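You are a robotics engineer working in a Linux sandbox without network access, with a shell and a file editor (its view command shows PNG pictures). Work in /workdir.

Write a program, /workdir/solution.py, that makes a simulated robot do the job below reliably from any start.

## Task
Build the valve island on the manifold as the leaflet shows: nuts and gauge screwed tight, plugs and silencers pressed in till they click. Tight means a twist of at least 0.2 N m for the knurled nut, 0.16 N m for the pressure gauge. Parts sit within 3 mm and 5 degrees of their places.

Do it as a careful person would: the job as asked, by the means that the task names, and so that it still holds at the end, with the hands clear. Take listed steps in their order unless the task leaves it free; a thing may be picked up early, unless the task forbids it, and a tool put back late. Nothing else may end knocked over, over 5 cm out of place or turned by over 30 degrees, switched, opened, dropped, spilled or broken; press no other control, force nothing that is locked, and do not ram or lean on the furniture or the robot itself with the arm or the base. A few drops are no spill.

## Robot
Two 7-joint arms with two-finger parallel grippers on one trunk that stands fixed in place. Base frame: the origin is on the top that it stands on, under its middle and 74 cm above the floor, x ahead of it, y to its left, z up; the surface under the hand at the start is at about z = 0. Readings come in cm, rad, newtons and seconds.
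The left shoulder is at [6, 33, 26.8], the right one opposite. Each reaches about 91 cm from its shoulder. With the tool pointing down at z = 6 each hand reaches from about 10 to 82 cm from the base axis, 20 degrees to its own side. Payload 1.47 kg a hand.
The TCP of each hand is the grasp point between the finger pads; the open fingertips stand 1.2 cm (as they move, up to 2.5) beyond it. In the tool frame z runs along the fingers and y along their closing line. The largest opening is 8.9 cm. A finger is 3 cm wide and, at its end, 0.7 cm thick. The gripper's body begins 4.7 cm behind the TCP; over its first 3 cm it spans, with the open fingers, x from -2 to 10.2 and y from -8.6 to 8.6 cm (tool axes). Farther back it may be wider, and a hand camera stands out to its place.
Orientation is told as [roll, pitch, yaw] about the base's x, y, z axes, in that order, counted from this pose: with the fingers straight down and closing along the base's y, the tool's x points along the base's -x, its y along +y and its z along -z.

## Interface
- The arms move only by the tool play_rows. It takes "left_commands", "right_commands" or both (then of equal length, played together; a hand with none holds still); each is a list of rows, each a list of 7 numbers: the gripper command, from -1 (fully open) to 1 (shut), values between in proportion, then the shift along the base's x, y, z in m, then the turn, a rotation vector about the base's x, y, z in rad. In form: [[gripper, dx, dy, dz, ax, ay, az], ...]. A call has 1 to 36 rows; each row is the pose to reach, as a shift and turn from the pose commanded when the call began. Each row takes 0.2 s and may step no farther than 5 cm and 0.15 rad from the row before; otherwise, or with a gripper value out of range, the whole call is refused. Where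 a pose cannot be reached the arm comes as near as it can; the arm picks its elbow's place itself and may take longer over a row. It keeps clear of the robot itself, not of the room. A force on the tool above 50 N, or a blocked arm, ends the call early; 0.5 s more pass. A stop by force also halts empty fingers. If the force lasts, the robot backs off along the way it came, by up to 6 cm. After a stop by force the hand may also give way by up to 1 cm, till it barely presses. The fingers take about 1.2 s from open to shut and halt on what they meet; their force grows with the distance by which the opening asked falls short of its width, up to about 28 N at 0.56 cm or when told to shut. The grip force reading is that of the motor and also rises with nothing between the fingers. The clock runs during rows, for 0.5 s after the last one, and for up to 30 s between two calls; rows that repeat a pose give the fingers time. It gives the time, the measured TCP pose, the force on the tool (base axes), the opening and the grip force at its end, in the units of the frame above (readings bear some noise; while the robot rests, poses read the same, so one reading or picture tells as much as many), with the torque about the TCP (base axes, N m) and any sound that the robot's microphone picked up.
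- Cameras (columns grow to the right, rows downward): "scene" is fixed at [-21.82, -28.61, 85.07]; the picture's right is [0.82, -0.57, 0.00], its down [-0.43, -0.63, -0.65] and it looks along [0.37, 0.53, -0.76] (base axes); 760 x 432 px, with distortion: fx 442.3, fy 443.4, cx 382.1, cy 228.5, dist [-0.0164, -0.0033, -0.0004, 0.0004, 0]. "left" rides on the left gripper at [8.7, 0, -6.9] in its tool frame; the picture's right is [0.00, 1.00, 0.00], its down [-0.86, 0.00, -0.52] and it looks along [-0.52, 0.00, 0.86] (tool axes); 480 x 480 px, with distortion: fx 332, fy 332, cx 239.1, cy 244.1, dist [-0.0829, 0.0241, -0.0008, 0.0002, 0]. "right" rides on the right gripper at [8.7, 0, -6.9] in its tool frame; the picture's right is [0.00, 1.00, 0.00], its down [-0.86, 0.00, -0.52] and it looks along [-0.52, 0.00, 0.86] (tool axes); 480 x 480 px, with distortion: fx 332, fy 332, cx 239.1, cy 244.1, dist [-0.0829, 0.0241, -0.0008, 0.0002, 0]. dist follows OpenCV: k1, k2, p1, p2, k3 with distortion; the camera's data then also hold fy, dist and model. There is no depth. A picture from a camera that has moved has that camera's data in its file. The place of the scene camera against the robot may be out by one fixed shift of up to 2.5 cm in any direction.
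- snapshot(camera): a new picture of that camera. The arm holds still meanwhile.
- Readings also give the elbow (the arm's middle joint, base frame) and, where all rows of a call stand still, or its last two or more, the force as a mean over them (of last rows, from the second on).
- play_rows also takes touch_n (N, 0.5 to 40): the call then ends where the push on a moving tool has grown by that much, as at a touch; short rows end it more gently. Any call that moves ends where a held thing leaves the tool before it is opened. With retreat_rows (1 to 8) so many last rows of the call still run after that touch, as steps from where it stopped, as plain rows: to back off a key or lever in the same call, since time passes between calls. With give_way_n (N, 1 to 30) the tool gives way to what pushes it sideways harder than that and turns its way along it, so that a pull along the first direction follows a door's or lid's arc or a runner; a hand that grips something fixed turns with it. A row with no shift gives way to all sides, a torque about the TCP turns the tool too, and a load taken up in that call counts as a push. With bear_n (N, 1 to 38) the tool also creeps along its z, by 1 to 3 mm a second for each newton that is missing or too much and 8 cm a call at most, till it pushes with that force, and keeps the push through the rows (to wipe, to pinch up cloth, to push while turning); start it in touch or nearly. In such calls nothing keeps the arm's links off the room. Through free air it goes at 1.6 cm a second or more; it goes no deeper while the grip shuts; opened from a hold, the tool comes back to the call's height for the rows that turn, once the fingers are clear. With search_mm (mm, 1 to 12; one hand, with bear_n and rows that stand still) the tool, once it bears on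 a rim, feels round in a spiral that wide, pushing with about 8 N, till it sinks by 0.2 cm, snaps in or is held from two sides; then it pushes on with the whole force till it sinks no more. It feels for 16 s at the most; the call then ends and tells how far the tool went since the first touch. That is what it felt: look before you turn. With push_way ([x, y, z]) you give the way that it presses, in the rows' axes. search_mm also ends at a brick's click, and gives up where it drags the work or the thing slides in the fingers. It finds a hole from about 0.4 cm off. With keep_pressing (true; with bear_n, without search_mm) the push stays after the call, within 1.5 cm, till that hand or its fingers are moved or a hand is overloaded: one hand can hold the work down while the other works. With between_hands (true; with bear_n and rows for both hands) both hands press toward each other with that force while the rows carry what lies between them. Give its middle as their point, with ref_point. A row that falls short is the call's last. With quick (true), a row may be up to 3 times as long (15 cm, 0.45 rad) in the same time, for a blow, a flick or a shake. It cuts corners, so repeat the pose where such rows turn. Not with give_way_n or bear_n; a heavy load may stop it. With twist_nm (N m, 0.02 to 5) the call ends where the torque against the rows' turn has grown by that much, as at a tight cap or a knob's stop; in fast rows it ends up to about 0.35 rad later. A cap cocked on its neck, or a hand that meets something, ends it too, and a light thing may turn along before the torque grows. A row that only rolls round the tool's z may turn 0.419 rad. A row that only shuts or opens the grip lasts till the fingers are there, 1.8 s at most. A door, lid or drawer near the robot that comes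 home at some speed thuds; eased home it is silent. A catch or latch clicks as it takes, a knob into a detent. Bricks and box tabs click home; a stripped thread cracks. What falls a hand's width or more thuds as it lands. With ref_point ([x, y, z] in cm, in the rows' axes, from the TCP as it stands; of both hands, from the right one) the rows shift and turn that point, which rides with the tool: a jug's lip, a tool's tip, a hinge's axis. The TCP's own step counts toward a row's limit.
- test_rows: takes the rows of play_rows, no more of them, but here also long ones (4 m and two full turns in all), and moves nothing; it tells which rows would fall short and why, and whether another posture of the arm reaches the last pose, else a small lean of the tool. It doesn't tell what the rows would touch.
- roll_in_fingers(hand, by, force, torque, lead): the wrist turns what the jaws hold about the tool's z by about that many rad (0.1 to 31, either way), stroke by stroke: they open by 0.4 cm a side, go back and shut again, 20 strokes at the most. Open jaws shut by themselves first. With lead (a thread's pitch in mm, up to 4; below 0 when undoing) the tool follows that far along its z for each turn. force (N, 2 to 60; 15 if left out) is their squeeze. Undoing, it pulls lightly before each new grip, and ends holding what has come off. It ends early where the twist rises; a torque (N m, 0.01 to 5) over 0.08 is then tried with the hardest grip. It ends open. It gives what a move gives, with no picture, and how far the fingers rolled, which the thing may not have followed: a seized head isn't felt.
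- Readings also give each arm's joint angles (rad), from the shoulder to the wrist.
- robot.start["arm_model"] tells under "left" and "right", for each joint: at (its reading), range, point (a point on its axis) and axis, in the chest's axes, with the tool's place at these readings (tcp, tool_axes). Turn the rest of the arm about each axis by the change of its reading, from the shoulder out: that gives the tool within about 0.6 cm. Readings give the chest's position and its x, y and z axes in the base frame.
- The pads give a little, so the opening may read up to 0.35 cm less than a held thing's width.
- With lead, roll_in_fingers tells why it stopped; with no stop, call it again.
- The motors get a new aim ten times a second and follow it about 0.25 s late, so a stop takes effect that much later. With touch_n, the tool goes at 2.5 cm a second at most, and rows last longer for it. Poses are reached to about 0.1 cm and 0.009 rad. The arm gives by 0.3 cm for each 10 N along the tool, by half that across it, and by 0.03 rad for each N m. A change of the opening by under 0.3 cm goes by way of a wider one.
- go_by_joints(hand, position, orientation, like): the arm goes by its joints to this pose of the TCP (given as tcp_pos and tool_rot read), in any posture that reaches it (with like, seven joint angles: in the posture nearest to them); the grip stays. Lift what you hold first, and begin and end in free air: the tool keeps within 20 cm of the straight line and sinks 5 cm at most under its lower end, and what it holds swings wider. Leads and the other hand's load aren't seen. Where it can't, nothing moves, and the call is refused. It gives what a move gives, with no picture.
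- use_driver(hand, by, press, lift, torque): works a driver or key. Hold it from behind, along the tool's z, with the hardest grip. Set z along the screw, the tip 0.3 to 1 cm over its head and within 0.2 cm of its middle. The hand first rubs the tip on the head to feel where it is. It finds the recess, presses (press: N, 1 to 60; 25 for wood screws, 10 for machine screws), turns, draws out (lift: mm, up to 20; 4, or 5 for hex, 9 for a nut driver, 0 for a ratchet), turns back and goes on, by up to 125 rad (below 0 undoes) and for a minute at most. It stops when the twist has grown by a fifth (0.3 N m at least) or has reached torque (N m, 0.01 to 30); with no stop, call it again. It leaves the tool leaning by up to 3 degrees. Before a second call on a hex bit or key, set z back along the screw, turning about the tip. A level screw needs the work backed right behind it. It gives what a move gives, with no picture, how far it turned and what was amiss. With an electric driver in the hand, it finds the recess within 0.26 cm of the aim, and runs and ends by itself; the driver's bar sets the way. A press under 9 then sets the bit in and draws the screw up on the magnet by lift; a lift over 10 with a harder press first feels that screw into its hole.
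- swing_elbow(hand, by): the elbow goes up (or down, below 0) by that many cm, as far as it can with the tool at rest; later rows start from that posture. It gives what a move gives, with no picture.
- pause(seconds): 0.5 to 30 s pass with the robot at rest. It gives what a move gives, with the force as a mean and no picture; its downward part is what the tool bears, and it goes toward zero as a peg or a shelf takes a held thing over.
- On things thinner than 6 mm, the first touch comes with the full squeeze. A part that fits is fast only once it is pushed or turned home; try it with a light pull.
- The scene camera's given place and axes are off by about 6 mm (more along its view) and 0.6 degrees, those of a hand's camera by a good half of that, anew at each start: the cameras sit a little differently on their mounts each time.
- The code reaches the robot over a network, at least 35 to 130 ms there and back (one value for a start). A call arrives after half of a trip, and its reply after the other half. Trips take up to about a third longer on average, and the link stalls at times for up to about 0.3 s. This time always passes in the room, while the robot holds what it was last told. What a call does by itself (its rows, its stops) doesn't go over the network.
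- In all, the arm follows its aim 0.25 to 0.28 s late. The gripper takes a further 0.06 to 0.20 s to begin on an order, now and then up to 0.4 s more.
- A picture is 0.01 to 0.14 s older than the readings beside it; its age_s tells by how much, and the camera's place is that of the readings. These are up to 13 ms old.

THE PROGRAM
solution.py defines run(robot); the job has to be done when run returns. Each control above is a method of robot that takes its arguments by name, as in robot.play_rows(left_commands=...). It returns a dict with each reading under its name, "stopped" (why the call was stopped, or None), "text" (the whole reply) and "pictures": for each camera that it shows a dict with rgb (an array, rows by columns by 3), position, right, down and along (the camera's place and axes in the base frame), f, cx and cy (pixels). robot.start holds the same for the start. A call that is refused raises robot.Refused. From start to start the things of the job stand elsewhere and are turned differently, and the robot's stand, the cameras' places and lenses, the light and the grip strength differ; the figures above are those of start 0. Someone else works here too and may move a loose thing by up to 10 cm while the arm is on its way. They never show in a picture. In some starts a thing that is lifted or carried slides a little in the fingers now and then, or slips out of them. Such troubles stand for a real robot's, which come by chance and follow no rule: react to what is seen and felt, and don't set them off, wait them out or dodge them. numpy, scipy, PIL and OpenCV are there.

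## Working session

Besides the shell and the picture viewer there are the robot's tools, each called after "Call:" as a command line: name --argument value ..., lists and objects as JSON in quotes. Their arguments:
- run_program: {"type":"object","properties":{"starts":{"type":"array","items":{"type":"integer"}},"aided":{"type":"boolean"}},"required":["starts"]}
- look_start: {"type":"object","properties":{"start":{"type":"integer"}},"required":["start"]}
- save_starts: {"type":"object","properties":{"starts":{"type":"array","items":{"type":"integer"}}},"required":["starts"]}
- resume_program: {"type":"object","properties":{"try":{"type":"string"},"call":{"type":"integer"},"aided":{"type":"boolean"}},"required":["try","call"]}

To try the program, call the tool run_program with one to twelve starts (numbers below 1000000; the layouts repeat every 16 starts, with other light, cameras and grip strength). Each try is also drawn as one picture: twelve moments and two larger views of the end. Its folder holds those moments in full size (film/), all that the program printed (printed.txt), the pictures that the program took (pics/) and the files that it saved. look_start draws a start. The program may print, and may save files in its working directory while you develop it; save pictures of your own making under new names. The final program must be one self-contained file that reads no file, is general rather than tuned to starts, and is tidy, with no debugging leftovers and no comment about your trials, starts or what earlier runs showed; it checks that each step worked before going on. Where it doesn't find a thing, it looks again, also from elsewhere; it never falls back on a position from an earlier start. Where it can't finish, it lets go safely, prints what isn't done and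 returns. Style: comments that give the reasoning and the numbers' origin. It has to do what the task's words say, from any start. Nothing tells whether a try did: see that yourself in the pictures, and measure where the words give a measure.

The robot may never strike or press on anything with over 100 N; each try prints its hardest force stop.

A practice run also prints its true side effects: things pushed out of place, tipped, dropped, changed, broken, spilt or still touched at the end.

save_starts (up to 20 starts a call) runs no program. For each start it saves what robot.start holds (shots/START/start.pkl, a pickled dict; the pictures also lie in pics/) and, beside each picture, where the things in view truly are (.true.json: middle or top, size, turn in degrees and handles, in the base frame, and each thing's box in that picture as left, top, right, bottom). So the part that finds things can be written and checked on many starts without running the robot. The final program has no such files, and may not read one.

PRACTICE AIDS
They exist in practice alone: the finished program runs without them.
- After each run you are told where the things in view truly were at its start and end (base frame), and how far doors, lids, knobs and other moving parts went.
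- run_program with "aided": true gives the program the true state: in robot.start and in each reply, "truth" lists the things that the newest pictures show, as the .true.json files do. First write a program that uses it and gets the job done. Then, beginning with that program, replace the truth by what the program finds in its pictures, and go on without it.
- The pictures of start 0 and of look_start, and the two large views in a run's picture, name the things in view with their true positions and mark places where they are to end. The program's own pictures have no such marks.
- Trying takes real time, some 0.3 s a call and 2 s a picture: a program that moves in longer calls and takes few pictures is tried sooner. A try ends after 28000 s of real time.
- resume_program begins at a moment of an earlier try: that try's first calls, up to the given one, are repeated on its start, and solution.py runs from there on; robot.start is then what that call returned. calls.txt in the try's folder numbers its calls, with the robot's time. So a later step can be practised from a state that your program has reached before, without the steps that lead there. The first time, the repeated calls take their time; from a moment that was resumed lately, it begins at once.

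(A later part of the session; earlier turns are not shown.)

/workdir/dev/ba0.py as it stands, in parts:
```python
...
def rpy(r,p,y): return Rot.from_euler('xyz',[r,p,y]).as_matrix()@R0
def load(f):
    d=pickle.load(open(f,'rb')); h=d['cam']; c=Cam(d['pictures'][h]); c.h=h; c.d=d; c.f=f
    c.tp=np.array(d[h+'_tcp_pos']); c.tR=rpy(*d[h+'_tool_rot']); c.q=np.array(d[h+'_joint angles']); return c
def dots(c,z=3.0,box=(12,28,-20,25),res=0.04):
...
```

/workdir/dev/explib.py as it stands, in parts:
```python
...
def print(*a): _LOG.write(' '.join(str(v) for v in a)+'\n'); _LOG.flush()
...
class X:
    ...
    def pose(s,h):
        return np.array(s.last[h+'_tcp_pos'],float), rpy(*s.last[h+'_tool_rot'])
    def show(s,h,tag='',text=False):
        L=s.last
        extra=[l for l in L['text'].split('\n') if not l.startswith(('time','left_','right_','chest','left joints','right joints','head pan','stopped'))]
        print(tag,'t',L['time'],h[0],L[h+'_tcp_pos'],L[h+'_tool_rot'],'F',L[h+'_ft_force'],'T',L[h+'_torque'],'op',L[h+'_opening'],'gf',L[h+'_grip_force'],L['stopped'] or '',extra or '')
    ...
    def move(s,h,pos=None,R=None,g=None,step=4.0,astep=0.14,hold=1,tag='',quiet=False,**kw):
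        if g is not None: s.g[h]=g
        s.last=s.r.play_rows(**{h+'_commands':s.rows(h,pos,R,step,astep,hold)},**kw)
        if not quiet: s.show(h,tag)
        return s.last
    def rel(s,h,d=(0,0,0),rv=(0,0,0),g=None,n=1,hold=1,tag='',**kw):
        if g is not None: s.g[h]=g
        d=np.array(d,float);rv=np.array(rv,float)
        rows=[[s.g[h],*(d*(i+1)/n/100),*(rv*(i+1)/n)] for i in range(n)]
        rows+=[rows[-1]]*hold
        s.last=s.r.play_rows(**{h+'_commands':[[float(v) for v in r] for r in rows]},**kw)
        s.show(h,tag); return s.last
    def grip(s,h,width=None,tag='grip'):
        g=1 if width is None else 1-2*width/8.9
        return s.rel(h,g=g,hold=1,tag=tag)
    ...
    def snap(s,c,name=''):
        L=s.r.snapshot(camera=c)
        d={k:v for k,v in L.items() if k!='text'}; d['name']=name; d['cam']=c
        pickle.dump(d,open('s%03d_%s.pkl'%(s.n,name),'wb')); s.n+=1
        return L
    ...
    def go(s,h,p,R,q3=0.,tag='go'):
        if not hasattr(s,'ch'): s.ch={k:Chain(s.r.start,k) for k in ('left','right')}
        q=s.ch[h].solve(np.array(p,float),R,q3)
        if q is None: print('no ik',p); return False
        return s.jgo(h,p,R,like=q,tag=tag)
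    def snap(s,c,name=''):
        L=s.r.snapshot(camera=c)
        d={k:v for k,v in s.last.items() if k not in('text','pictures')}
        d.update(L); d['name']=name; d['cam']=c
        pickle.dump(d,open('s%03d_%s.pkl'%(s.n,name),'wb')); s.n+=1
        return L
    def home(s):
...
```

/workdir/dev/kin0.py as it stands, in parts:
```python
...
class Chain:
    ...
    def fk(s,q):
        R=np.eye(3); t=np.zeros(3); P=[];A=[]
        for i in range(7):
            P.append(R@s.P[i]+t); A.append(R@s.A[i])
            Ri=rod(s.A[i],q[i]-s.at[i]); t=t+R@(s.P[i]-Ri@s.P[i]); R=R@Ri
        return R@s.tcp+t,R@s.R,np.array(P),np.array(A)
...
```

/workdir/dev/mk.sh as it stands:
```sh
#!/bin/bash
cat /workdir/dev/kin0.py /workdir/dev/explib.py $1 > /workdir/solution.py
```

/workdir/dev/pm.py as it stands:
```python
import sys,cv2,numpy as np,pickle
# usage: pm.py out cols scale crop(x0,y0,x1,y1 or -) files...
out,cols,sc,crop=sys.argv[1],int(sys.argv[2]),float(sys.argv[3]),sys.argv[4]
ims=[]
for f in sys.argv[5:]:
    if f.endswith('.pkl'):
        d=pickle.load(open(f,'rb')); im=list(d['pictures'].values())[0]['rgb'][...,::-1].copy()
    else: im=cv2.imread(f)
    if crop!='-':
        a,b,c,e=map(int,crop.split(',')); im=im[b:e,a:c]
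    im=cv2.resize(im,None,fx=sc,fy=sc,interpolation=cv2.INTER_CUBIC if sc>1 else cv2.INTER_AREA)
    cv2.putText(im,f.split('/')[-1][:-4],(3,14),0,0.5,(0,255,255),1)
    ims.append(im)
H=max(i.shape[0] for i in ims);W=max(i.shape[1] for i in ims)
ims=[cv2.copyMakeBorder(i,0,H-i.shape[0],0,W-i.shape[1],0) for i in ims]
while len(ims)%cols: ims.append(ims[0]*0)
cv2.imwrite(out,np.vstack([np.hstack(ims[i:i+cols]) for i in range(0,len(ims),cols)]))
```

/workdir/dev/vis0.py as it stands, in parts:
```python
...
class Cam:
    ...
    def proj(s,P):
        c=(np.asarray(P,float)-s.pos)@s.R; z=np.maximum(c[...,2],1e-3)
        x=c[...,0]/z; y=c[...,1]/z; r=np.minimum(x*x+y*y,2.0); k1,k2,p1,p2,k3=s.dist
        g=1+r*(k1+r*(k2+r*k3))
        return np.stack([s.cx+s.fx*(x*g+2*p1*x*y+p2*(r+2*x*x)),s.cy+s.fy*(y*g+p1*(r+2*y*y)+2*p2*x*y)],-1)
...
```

```bash
cd /workdir; cat > dev/ba1.py <<'EOF'
import sys; sys.path.insert(0,'/workdir/dev')
from ba0 import *
import copy
cams=[load(f) for f in sorted(glob.glob('/workdir/runs/005_start10/s*man.pkl'))]
st=pickle.load(open('/workdir/shots/10/start.pkl','rb')); ch={h:Chain(st,h) for h in ('left','right')}
M=np.array([[x,y] for y in (-8.4,-2.8,2.8,8.4) for x in (-1.2,0,1.2)]+[[-2.5,14.6],[2.5,14.6]])
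obs=[]
for k,c in enumerate(cams):
    D=dots(c); P=np.array([d[0][:2] for d in D]); best=None
    for dx in np.arange(-1,1,0.1):
        for dy in np.arange(-1,1,0.1):
            e=np.linalg.norm(P[:,None]-(M+[21+dx,4+dy]),axis=2); s=np.exp(-e.min(1)**2/0.1).sum()
            if best is None or s>best[0]: best=(s,e)
    e=best[1]
    for i,d in enumerate(D):
        if e[i].min()<0.45: obs.append((k,e[i].argmin(),d[1],d[2]))
print(len(obs))
def posed(c,x,src):
    cc=copy.copy(c); v=x[:6] if c.h=='left' else x[6:12]
    if src=='cam': p,R=c.pos,c.R
    else:
        tp,tR=(c.tp,c.tR) if src=='tcp' else ch[c.h].fk(c.q)[:2]
        p=tp+tR@[8.65,0,-6.93]; R=tR@np.array([[0,1,0],[-.856,0,-.517],[-.517,0,.856]]).T
        if src=='mean': p=(p+c.pos)/2; R=Rot.from_matrix([R,c.R]).mean().as_matrix()
    cc.pos=p+R@v[:3]; cc.R=R@Rot.from_rotvec(v[3:]).as_matrix(); return cc
K=np.array([o[0] for o in obs]);J=np.array([o[1] for o in obs]);UV=np.array([o[2] for o in obs])
def res(x,src,free=False):
    P=np.c_[x[13:41].reshape(-1,2),np.full(14,x[12])]; out=[]
    for k,c in enumerate(cams):
        cc=posed(c,x,src)
        if free: v=x[41+6*k:47+6*k]; cc.pos=cc.pos+v[:3]; cc.R=cc.R@Rot.from_rotvec(v[3:]).as_matrix()
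        out.append((cc.proj(P[J[K==k]])-UV[K==k]).ravel())
    if free: out.append((x[41:].reshape(-1,6)/([0.03]*3+[0.0015]*3)).ravel()*0.15)
    return np.concatenate(out)
x0=np.r_[np.zeros(12),3,(M+[21,4]).ravel()]
for src in ('cam','tcp','fk','mean'):
    r=least_squares(res,x0,args=(src,),loss='soft_l1'); print(src,np.sqrt((r.fun**2).mean()),r.x[:13])
x=np.r_[r.x,np.zeros(6*len(cams))]
r=least_squares(res,x,args=('cam',True),loss='soft_l1',f_scale=0.3); print(np.median(np.abs(r.fun[:2*len(obs)])),r.x[:13]); P=r.x[13:41].reshape(-1,2); print(P[:12].mean(0)); print(P-P[:12].mean(0))
print(r.x[41:].reshape(-1,6)*([1]*3+[1000]*3))
print([np.mean([o[3] for o in obs if o[1]==j]).round(2) for j in range(14)])
pickle.dump(r.x,open('/workdir/dev/cal10.pkl','wb'))
EOF
python3 dev/ba1.py
```

```text
195
cam 0.23140092651389285 [ 0.016 -0.105 -0.07  -0.004  0.004 -0.002  0.496  0.224  0.649 -0.004 -0.003  0.004  2.797]
tcp 0.19556669450695235 [ 0.009 -0.054 -0.135 -0.003  0.005 -0.003  0.447  0.196  0.67  -0.005 -0.002  0.001  2.804]
fk 0.4793834234808507 [ 0.04  -0.066 -0.084 -0.004  0.003 -0.002  0.479  0.078  0.759 -0.009 -0.003  0.002  2.839]
mean 0.2926045854321214 [ 0.035 -0.081 -0.089 -0.004  0.003 -0.002  0.486  0.149  0.696 -0.007 -0.003  0.003  2.818]
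0.035503472613868325 [ 0.042 -0.067 -0.086 -0.003  0.003 -0.003  0.502  0.188  0.658 -0.006 -0.003  0.002  2.82 ]
[21.033  3.95 ]
[[-1.204 -8.399]
 [-0.001 -8.4  ]
 [ 1.201 -8.399]
 [-1.2   -2.798]
 [-0.001 -2.8  ]
 [ 1.2   -2.8  ]
 [-1.2    2.8  ]
 [-0.001  2.801]
 [ 1.201  2.799]
 [-1.2    8.399]
 [ 0.003  8.399]
 [ 1.201  8.399]
 [-2.598 14.801]
 [ 2.586 14.804]]
[[-0.009 -0.006  0.     0.971  0.057  0.144]
 [-0.002  0.006 -0.01   0.619 -0.031  0.132]
 [-0.011  0.004 -0.     0.44   0.825  0.   ]
 [-0.009 -0.006  0.002 -0.633  0.289  0.172]
 [-0.008 -0.012  0.014 -0.61  -0.372  0.339]
 [-0.019  0.013  0.005 -0.715 -0.425 -1.168]
 [-0.004  0.002 -0.001 -0.292 -0.144 -1.188]
 [ 0.004 -0.01  -0.035  1.045 -0.31   1.378]
 [ 0.002 -0.017  0.01  -0.773  0.134  0.157]
 [-0.003  0.003  0.007 -0.042  0.69   1.114]
 [ 0.011  0.001 -0.031  0.157  0.205  0.855]
 [ 0.005  0.01  -0.007  0.766  0.31   0.275]
 [ 0.015  0.013  0.029  0.283  0.237 -0.263]
 [-0.003  0.002  0.009 -0.484  0.198 -0.393]
 [ 0.016 -0.009  0.002  0.136 -0.447 -0.955]
 [ 0.004  0.017  0.009 -0.123 -1.088 -0.153]
 [ 0.017  0.011 -0.016 -0.096 -0.276  0.166]
 [-0.006 -0.026  0.007 -0.59   0.122 -0.604]]
[np.float64(0.84), np.float64(0.84), np.float64(0.84), np.float64(0.84), np.float64(0.84), np.float64(0.84), np.float64(0.85), np.float64(0.85), np.float64(0.84), np.float64(0.84), np.float64(0.84), np.float64(0.84), np.float64(0.89), np.float64(0.9)]
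```

```bash
cd /workdir
D=runs/005_start10; python3 dev/pm.py /tmp/b.png 4 2.4 160,160,320,320 $D/s*{sil,nut}.pkl; python3 dev/pm.py /tmp/a.png 4 0.82 - $D/s04[24689]*hand.pkl $D/s05[0134]*hand.pkl $D/s04[57]*own.pkl $D/s055*
```

```text
(no output)
```

View /tmp/a.png

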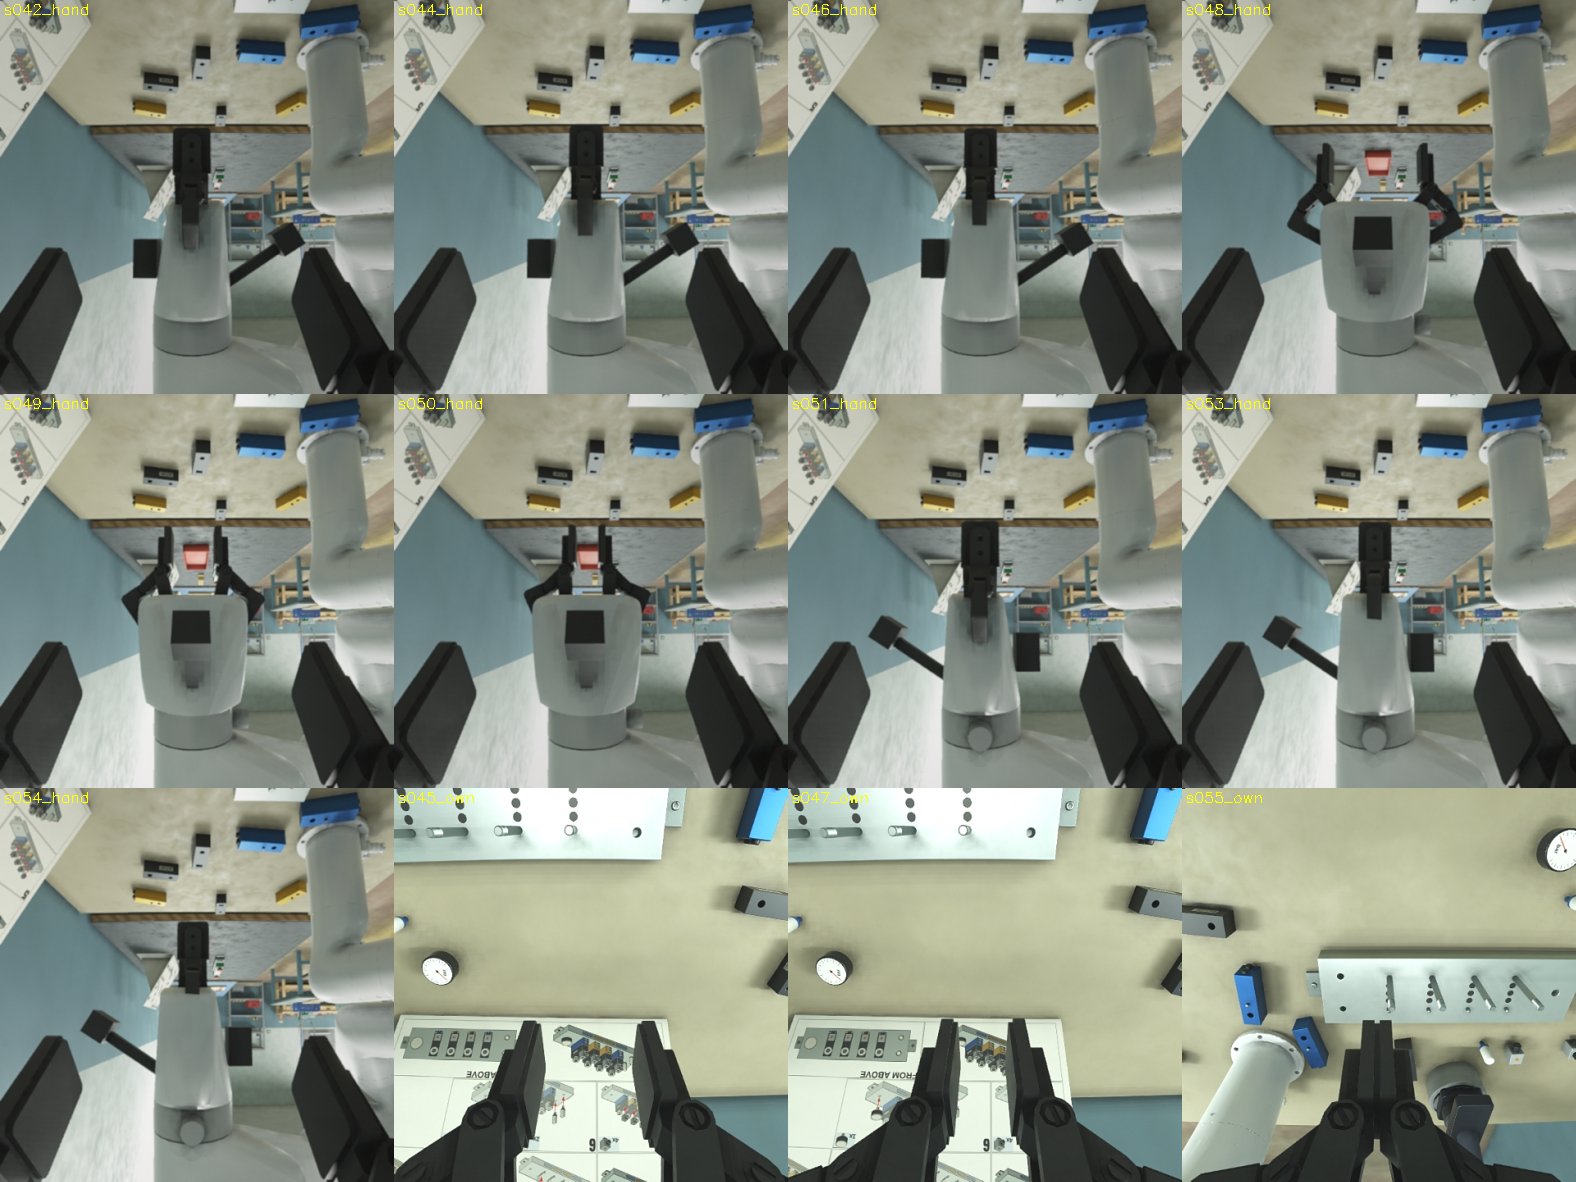

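View /tmp/b.png

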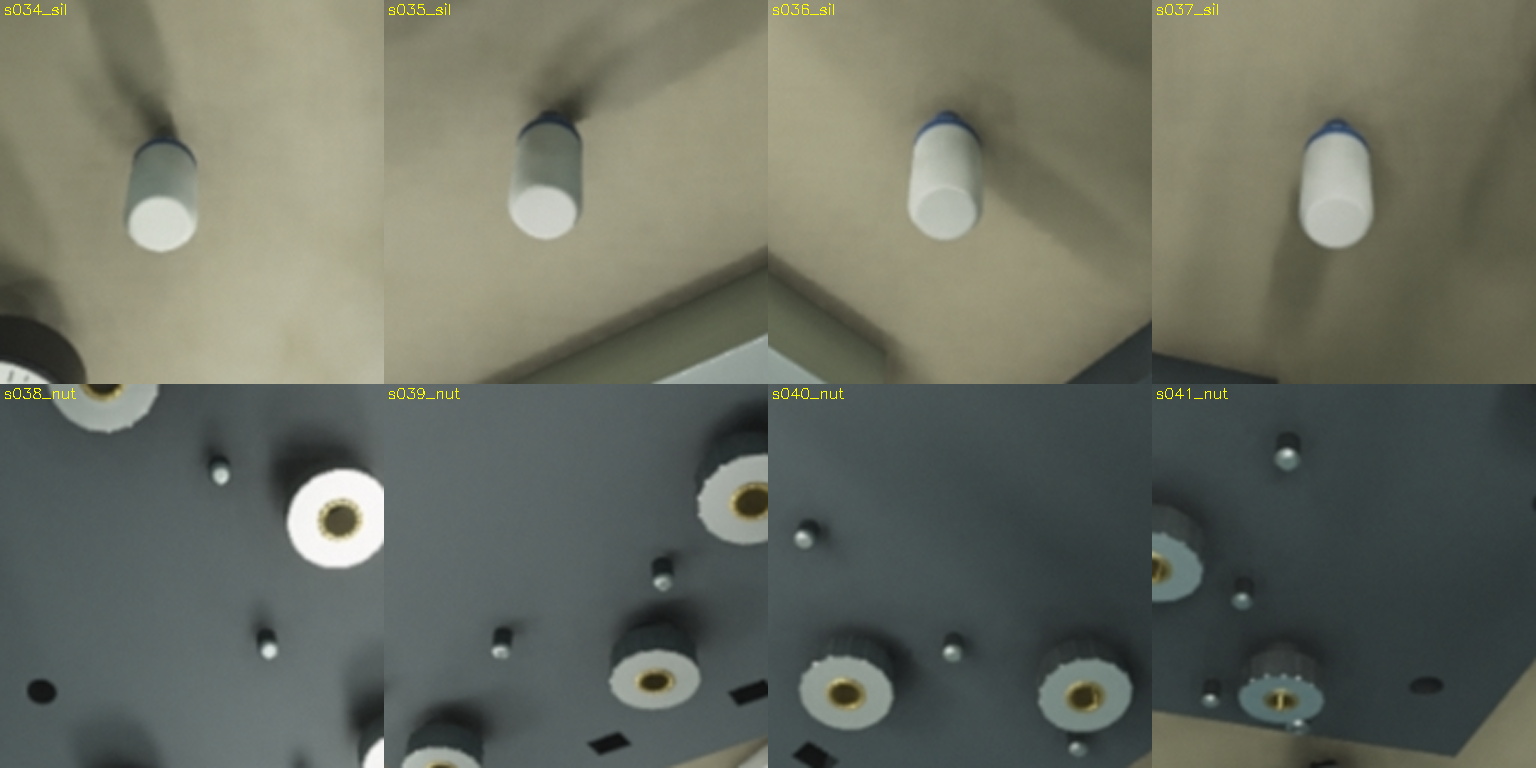

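```bash
cd /workdir; cat >> dev/ba0.py <<'EOF'
def calib(c,x=None):
    if x is None: x=pickle.load(open('/workdir/dev/cal10.pkl','rb'))
    v={'left':[0.009,-0.054,-0.135,-0.003,0.005,-0.003],'right':[0.447,0.196,0.67,-0.005,-0.002,0.001]}[c.h] if not isinstance(x,dict) else x[c.h]
    p=c.tp+c.tR@[8.65,0,-6.93]; R=c.tR@np.array([[0,1,0],[-.856,0,-.517],[-.517,0,.856]]).T
    c.pos=p+R@v[:3]; c.R=R@Rot.from_rotvec(v[3:]).as_matrix(); return c
def rect(c,o,ex,ey,xr,yr,res,grid=1.0,gain=1.0):
    X,Y=np.meshgrid(np.arange(xr[0],xr[1],res),np.arange(yr[0],yr[1],res))
    uv=c.proj(np.array(o)+X[...,None]*ex+Y[...,None]*ey).astype(np.float32)
    im=cv2.remap(c.rgb,uv[...,0],uv[...,1],cv2.INTER_CUBIC)[...,::-1].copy()
    im=(255*(im/255.)**(1/gain)).astype(np.uint8)
    for gx in np.arange(np.ceil(xr[0]/grid),xr[1]/grid)*grid:
        u=int(round((gx-xr[0])/res))
        for gy in np.arange(np.ceil(yr[0]/grid),yr[1]/grid)*grid:
            v=int(round((gy-yr[0])/res)); cv2.circle(im,(u,v),1 if (gx and gy) else 2,(0,0,255),-1)
            if gx==0 and round(gy/grid)%2==0: cv2.putText(im,'%g'%gy,(2,v+4),0,0.35,(0,255,255))
        if round(gx/grid)%2==0: cv2.putText(im,'%g'%gx,(u-6,10),0,0.35,(0,255,255))
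    return im
EOF
python3 - <<'EOF'
import sys; sys.path.insert(0,'dev')
from ba0 import *
exec(open('dev/ba1.py').read().split("for src in ('cam'")[0].replace("print(len(obs))",""))
r=least_squares(res,x0,args=('tcp',),loss='soft_l1'); cal={'left':r.x[:6],'right':r.x[6:12]}; pickle.dump(cal,open('dev/cal10.pkl','wb')); print(r.x[12],r.x[13:37].reshape(-1,2).mean(0))
ims=[]
for n,front in ((46,0),(48,1),(49,1),(50,1)):
    c=calib(load(glob.glob(f'runs/005_start10/s0{n}*')[0])); d=c.d; p=np.array(d['left_tcp_pos']); R=rpy(*d['left_tool_rot'])
    ims.append(rect(c,p,R[:,1] if front else R[:,0],R[:,2],(-10,12),(-17,4),0.03,gain=1.6))
cv2.imwrite('/tmp/a.png',np.vstack([np.hstack(ims[:2]),np.hstack(ims[2:])]))
EOF
```

```text
2.8037819949982357 [20.997  3.999]
```

View /tmp/a.png

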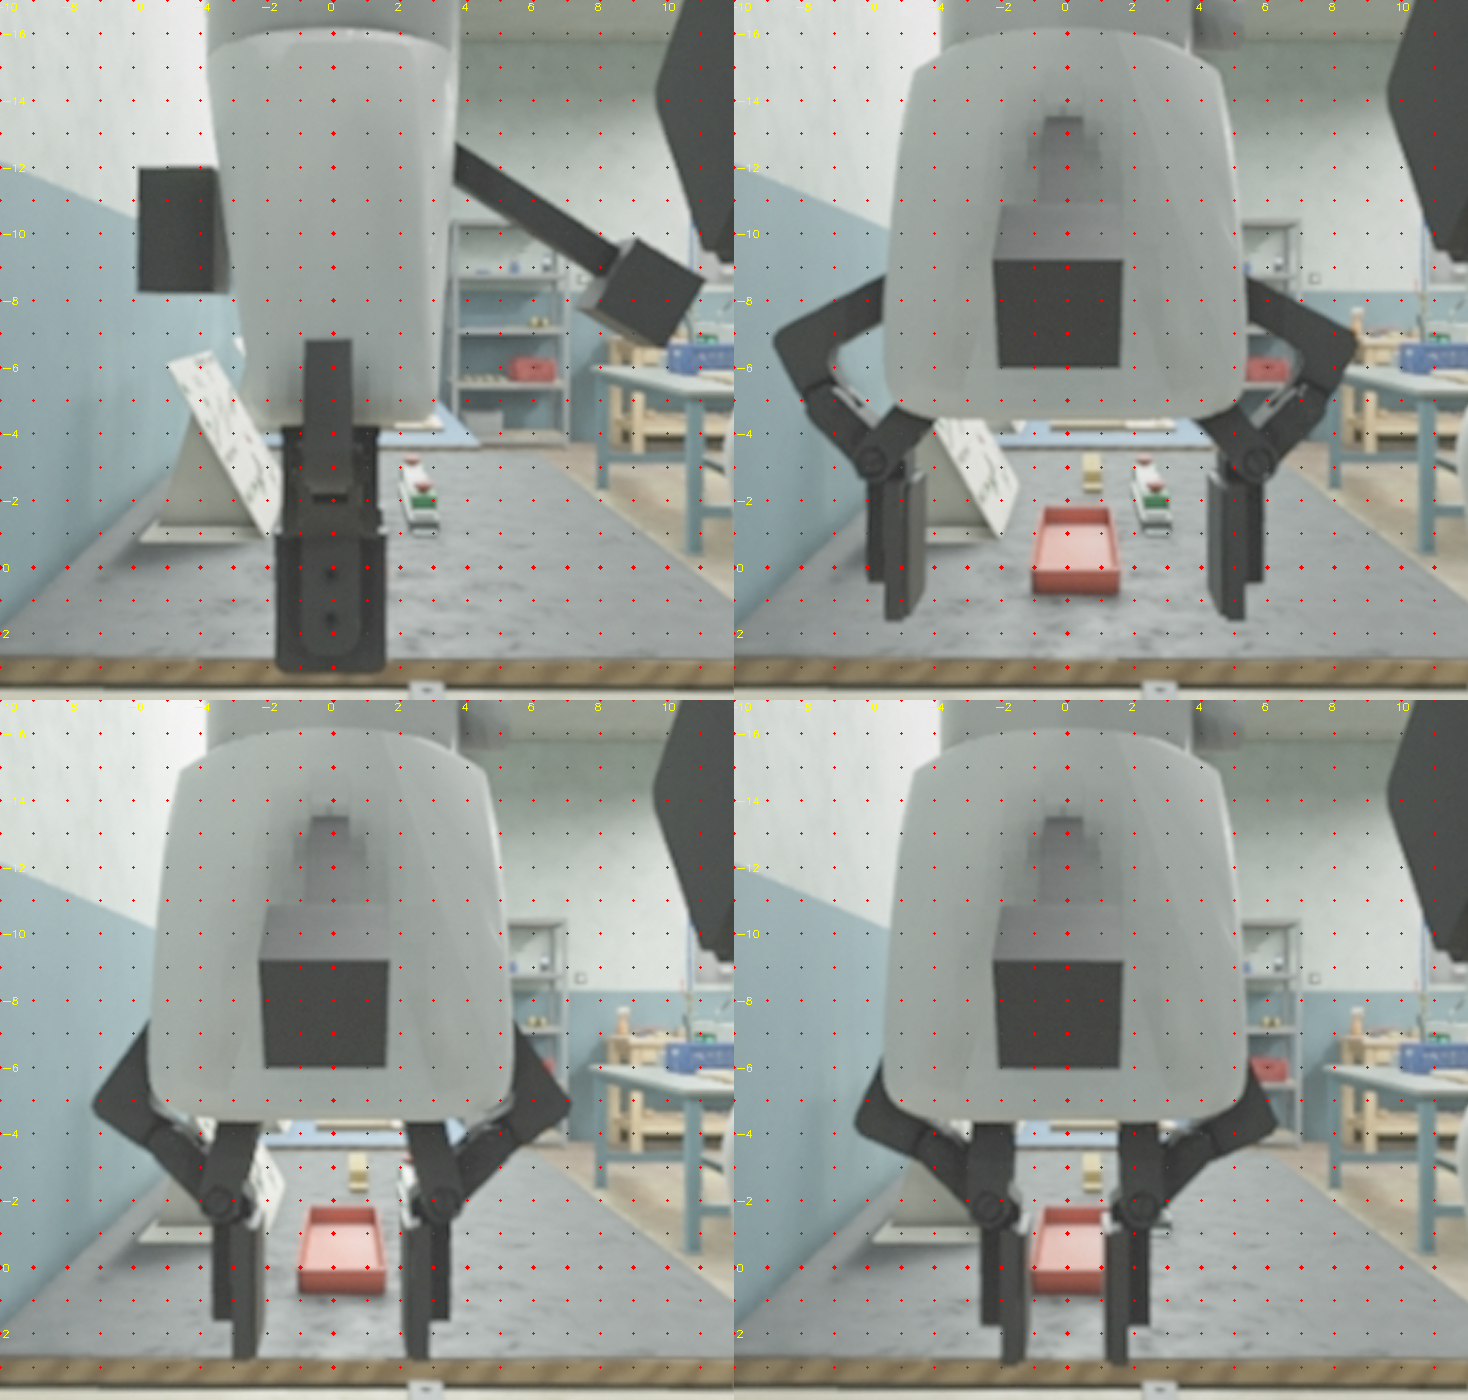

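```bash
cd /workdir
python3 - <<'EOF'
import sys; sys.path.insert(0,'dev')
from ba0 import *
cal=pickle.load(open('dev/cal10.pkl','rb'))
def L(n): return calib(load(glob.glob(f'runs/005_start10/s{n:03d}*')[0]),cal)
def ax(deg):
    a=np.radians(deg); return np.array([np.cos(a),np.sin(a),0]),np.array([-np.sin(a),np.cos(a),0])
Z=np.array([0,0,1.])
ims=[]
ex,ey=ax(67); o=np.array([44.3,55.3,0])
r=0.014
A=[rect(L(9),o+3*Z,ey,ex,(-5.5,5.5),(-2,2),r,.5),rect(L(11),o+3*Z,ey,ex,(-5.5,5.5),(-2,2),r,.5),rect(L(12),o,ey,-Z,(-5.5,5.5),(-3.8,.2),r,.5),rect(L(10),o-4.2*ey,ex,-Z,(-5.5,5.5),(-3.8,.2),r,.5)]
ex,ey=ax(76); o=np.array([39.6,42.8,0])
A+=[rect(L(13),o+2.8*Z,ey,ex,(-5.5,5.5),(-2,2),r,.5),rect(L(15),o+2.8*Z,ey,ex,(-5.5,5.5),(-2,2),r,.5)]
ex,ey=ax(135); o=np.array([40.1,-29.5,0])
A+=[np.hstack([rect(L(n),o+3.15*Z,ey,ex,(-2.75,2.75),(-2,2),r,.5,1.5) for n in (26,28)]),np.hstack([rect(L(n),o,ey,-Z,(-2.75,2.75),(-3.8,.2),r,.5,1.5) for n in (27,29)])]
A=[a[:285,:785] for a in A]
cv2.imwrite('/tmp/a.png',np.vstack([np.hstack(A[i:i+2]) for i in range(0,8,2)]))
o=np.array([21,4,2.8]); ex,ey=ax(0)
B=[rect(L(0),o,ey,ex,(-21,21),(-6.5,6.5),0.028),rect(L(2),o,ey,ex,(-21,21),(-6.5,6.5),0.028),rect(L(7),o+2.8*ex,ey,-Z,(-21,21),(-9,1),0.028)]
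cv2.imwrite('/tmp/b.png',np.vstack(B))
EOF
```

```text
(no output)
```

View /tmp/a.png

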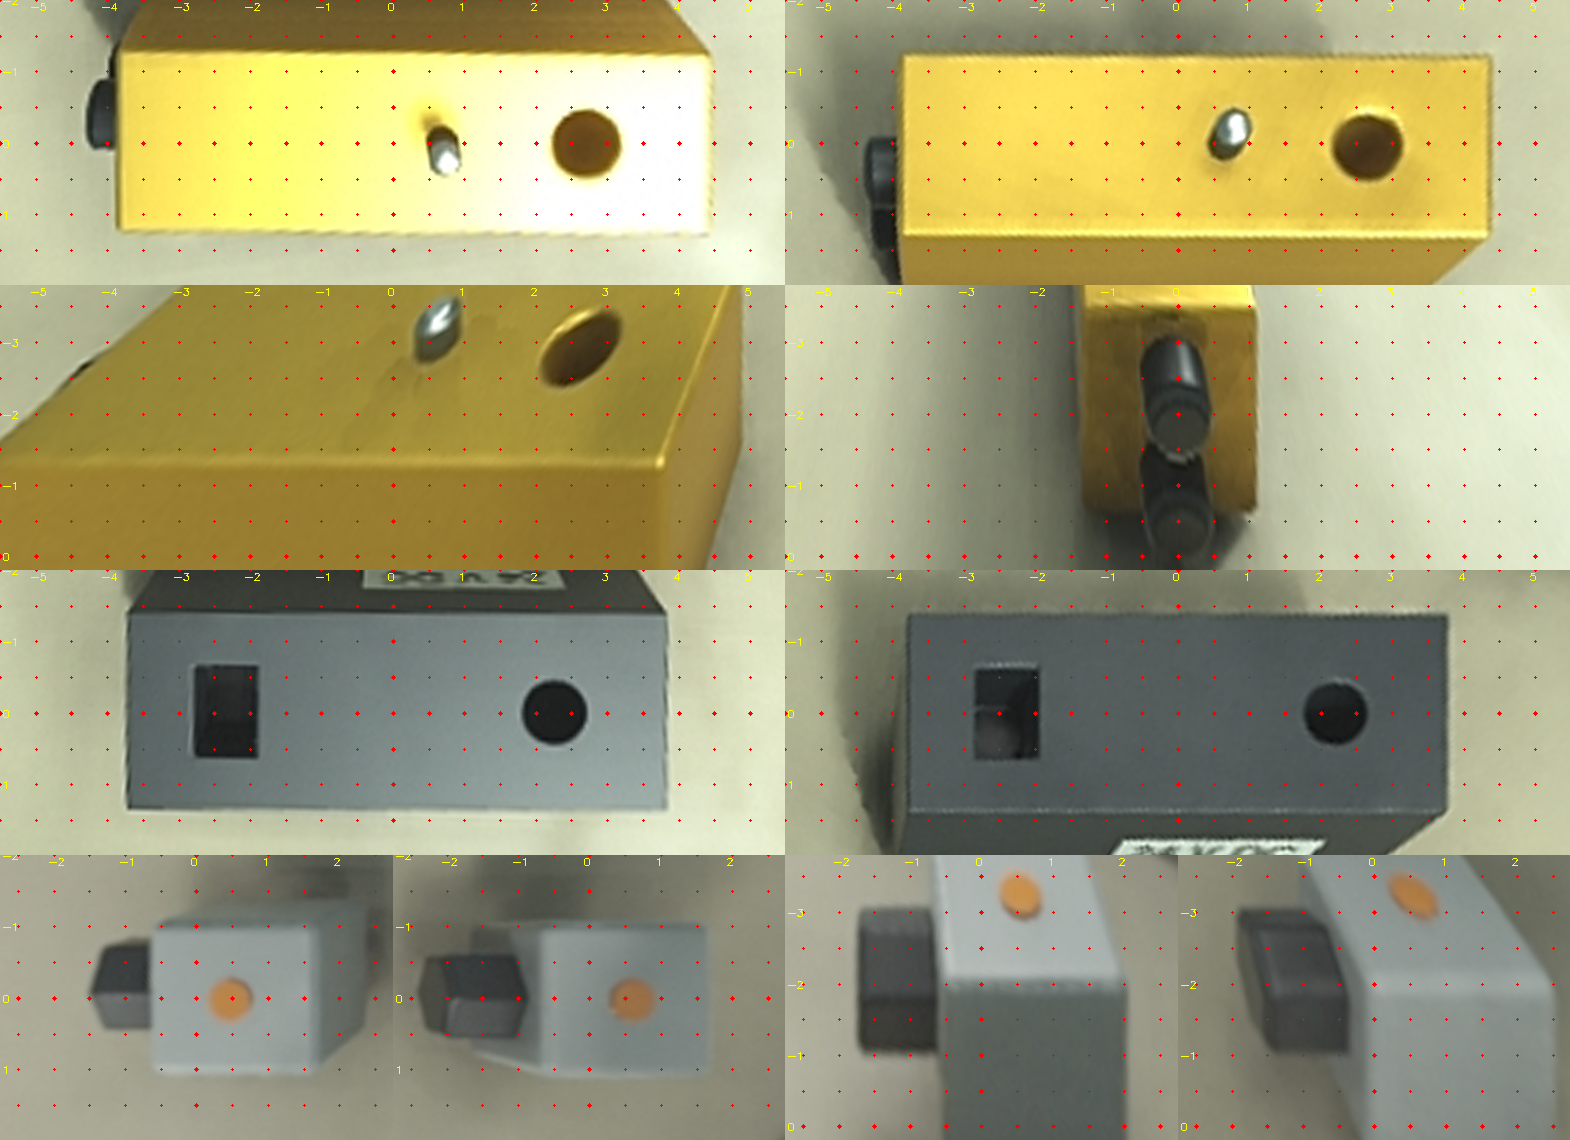

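View /tmp/b.png

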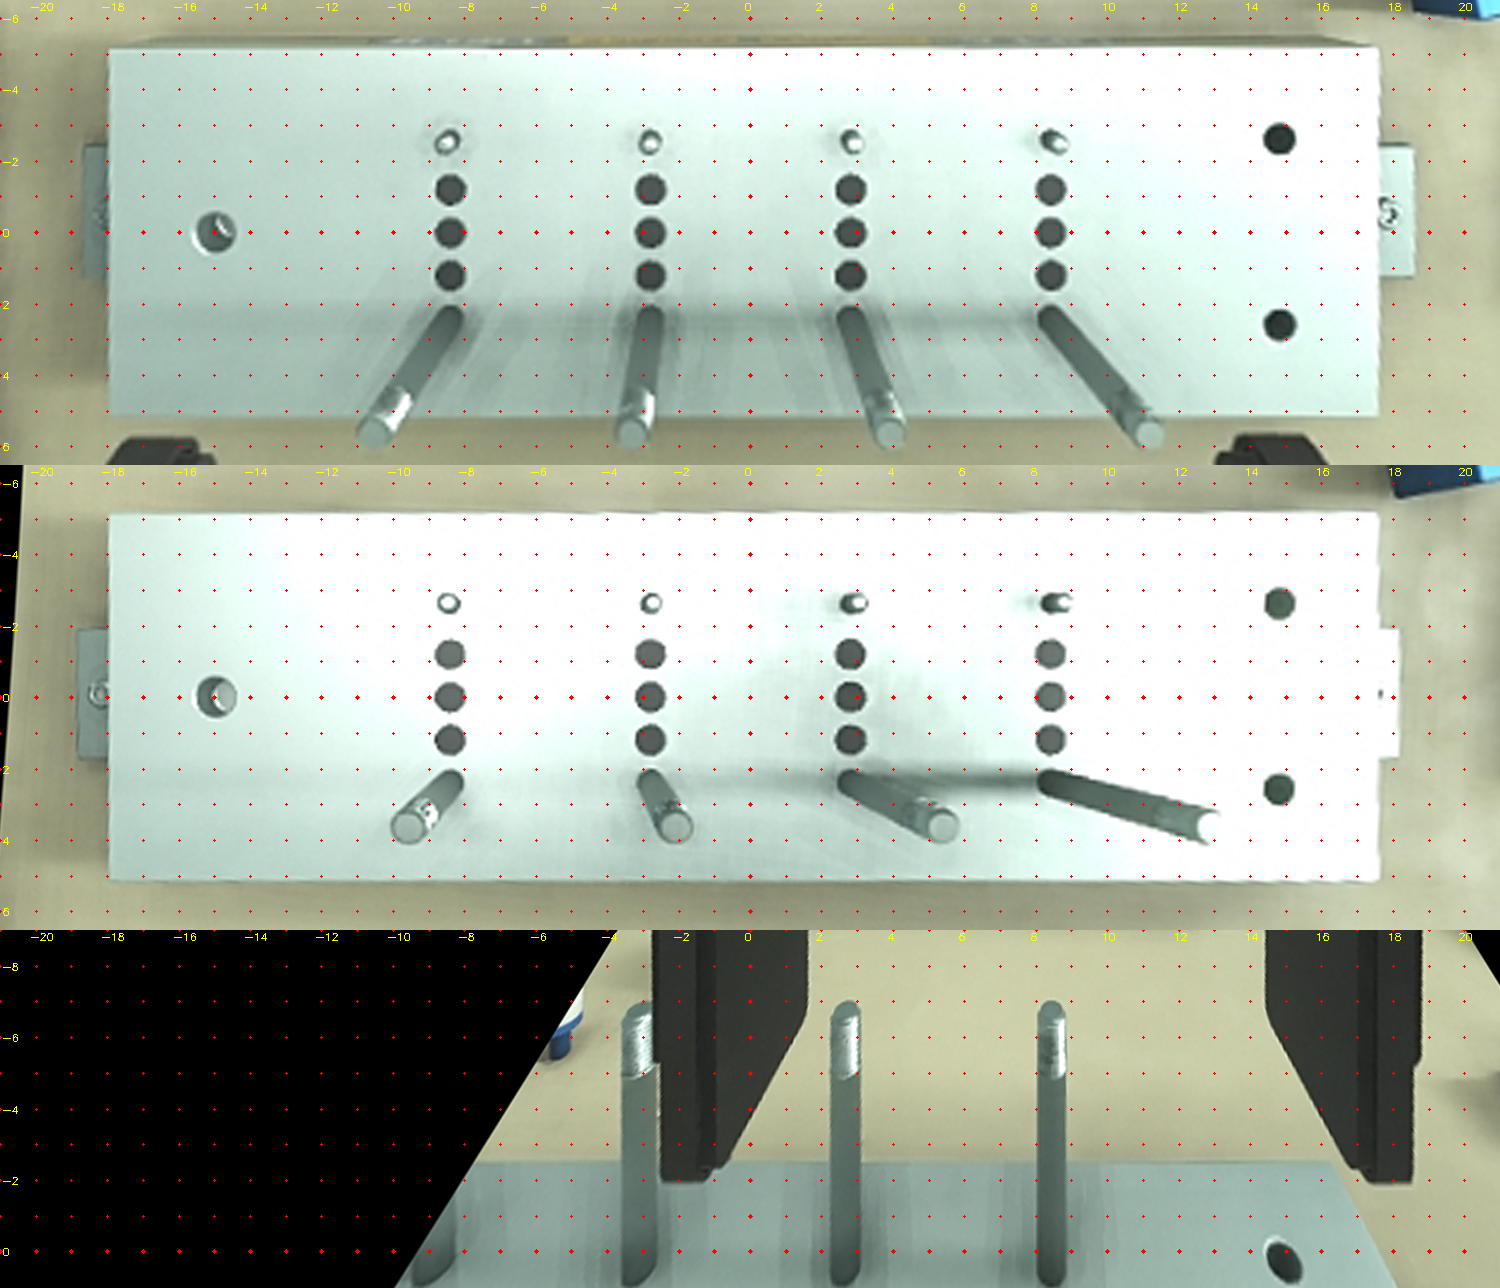

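```bash
cd /workdir
python3 - <<'EOF'
import sys; sys.path.insert(0,'dev')
from ba0 import *
cal=pickle.load(open('dev/cal10.pkl','rb'))
def L(n): return calib(load(glob.glob(f'runs/005_start10/s{n:03d}*')[0]),cal)
for n,px in ((0,[(373,433),(633,432),(890,432),(1149,432)]),(2,[(408,827-465),(675,827-465),(943,827-465)])):
    c=L(n)
    for (u,v),y in zip(px,(-8.4,-2.8,2.8,8.4)):
        P=np.array([21+v*.028-6.5,4+u*.028-21,2.8]); d=P-c.pos; t=(np.array([23.4,4+y])-c.pos[:2])@d[:2]/(d[:2]@d[:2]); print(c.pos+t*d)
EOF
cat >> dev/explib.py <<'EOF'
    def fine(s,h,p,R,n=2):
        for i in range(n):
            p0,Ra=s.pose(h); d=np.array(p)-p0; rv=Rot.from_matrix(R@Ra.T).as_rotvec()
            if np.abs(d).max()<0.025 and np.abs(rv).max()<0.003: break
            s.rel(h,d,rv,hold=1,tag=' fine')
    def call(s,name,h,**kw):
        s.last=getattr(s.r,name)(hand=h,**kw); s.show(h,name); return s.last
    def pause(s,h,t=0.5):
        s.last=s.r.pause(seconds=t); s.show(h,'pause'); return s.last
    def pick(s,h,p,yaw,w,name):
        R=rpy(0,0,yaw); p=np.array(p,float)
        s.grip(h,w+2.0); s.go(h,p+[0,0,12],R); s.move(h,p+[0,0,3.5],R); s.fine(h,p+[0,0,3.5],R); s.snap(h,name+'_pre')
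        s.move(h,p,R,step=1); s.fine(h,p,R); s.grip(h); s.snap(h,name+'_grip')
        s.rel(h,(0,0,13),n=5); s.snap(h,name+'_held')
EOF
cat > dev/e5.py <<'EOF'
def run(robot):
    x=X(robot); x.home(); pi=math.pi; h='left'
    def ey(d): return np.array([-math.sin(math.radians(d)),math.cos(math.radians(d)),0])
    M=np.array([21,4,0.]); R=rpy(0,0,pi)
    # valve
    x.pick(h,np.array([44.3,55.3,3.3])+ey(67)*1.45,math.radians(67-90),2.6,'valve')
    p=M+[1.2,2.8,13.6]; x.go(h,p+[0,0,4],R); x.move(h,p,R); x.fine(h,p,R); x.snap(h,'valve_over')
    x.rel(h,(0,0,-1.5),n=5,touch_n=5,tag='down'); x.snap(h,'valve_on')
    x.rel(h,(0,0,-6.3),n=12,touch_n=6,tag='down'); x.pause(h); x.snap(h,'valve_down')
    x.grip(h,3.8); x.rel(h,(0,0,9),n=4); x.snap(h,'valve_done')
    # coil
    x.pick(h,np.array([39.65,42.78,3.2])+ey(76)*1.0,math.radians(76-90),2.8,'coil')
    p=M+[1.2,2.8,13.5]; x.go(h,p+[0,0,4],R); x.move(h,p,R); x.fine(h,p,R); x.snap(h,'coil_over')
    x.rel(h,(0,0,-4.8),n=12,touch_n=6,tag='down'); x.pause(h); x.snap(h,'coil_down')
    x.grip(h,4); x.rel(h,(0,0,9),n=4); x.snap(h,'coil_done')
    x.go(h,[34,36,40],rpy(0,0,pi))
    h='right'
    x.pick(h,[29.6,-22.0,4.8],pi,2.6,'nut')
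    p=M+[2.4,2.8,13.2]; R=rpy(0,0,-pi/2); x.go(h,p+[0,0,4],R); x.move(h,p,R); x.fine(h,p,R); x.snap(h,'nut_over')
    x.rel(h,(0,0,-1.3),n=8,touch_n=3,tag='down'); x.pause(h); x.snap(h,'nut_down')
    for i in range(4):
        L=x.call('roll_in_fingers',h,by=25,force=15,torque=0.3,lead=1.25); print(L['text']); x.snap(h,'nut_roll')
        if 'twist' in L['text']: break
    print(time.time()-x.t0)
EOF
dev/mk.sh dev/e5.py
```

```text
[23.394 -4.408  9.862]
[23.404  1.225  9.794]
[23.396  6.812  9.812]
[23.378 12.426  9.85 ]
[23.402 -4.398  9.809]
[23.397  1.205  9.834]
[23.388  6.806  9.885]
```

Call:
run_program --starts '[10]' --aided true

```text
start 10: the program ran to its end; ended at 257 s after 82 calls; force stops 0; side effects: none; picture: runs/006_start10/film.png
truly, at the start (base frame, cm): blue lift valve middle [20.0, 32.1, 1.8], turned 85.0 degrees; black coil middle [6.7, 9.2, 1.4], turned 101.0 degrees; gold stroke valve middle [44.3, 55.3, 1.8], turned 67.0 degrees; black coil middle [24.8, 60.5, 1.4], turned 2.0 degrees; black coil middle [39.6, 42.8, 1.4], turned 76.0 degrees; blue lift valve middle [10.5, 24.5, 1.8], turned -76.0 degrees; black coil middle [30.8, 36.3, 1.4], turned 173.0 degrees; knurled nut middle [29.6, -22.0, 2.8], turned -88.0 degrees; grey plug middle [9.0, -19.4, 1.8], turned 94.0 degrees; knurled nut middle [21.0, -22.3, 2.8], turned -87.0 degrees; grey plug middle [9.0, -8.7, 1.6], turned 93.0 degrees; knurled nut middle [21.5, -30.5, 2.8], turned -54.0 degrees; grey plug middle [40.1, -29.5, 1.6], turned 135.0 degrees; knurled nut middle [26.1, -35.5, 2.8], turned -79.0 degrees; grey plug middle [30.6, -45.8, 1.6], turned 36.0 degrees; white silencer middle [33.3, -10.0, 2.3], turned 33.0 degrees
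truly, at the end (base frame, cm): blue lift valve middle [20.0, 32.1, 1.8], turned 85.0 degrees; black coil middle [6.7, 9.2, 1.4], turned 101.0 degrees; gold stroke valve middle [20.8, 6.8, 4.6], turned -90.0 degrees; black coil middle [24.8, 60.5, 1.4], turned 2.0 degrees; gold stroke valve middle [7.4, 53.1, 1.8], turned 152.0 degrees; black coil middle [21.2, 6.8, 7.2], turned -90.0 degrees; blue lift valve middle [10.5, 24.5, 1.8], turned -76.0 degrees; black coil middle [30.8, 36.3, 1.4], turned 173.0 degrees; knurled nut middle [23.4, 6.8, 9.4], turned 178.0 degrees; grey plug middle [9.0, -19.4, 1.8], turned 94.0 degrees; knurled nut middle [21.0, -22.3, 2.8], turned -87.0 degrees; grey plug middle [9.0, -8.7, 1.6], turned 93.0 degrees; knurled nut middle [21.5, -30.5, 2.8], turned -54.0 degrees; grey plug middle [40.1, -29.5, 1.6], turned 135.0 degrees; knurled nut middle [26.1, -35.5, 2.8], turned -79.0 degrees; white silencer middle [33.3, -10.0, 2.3], turned 33.0 degrees
```

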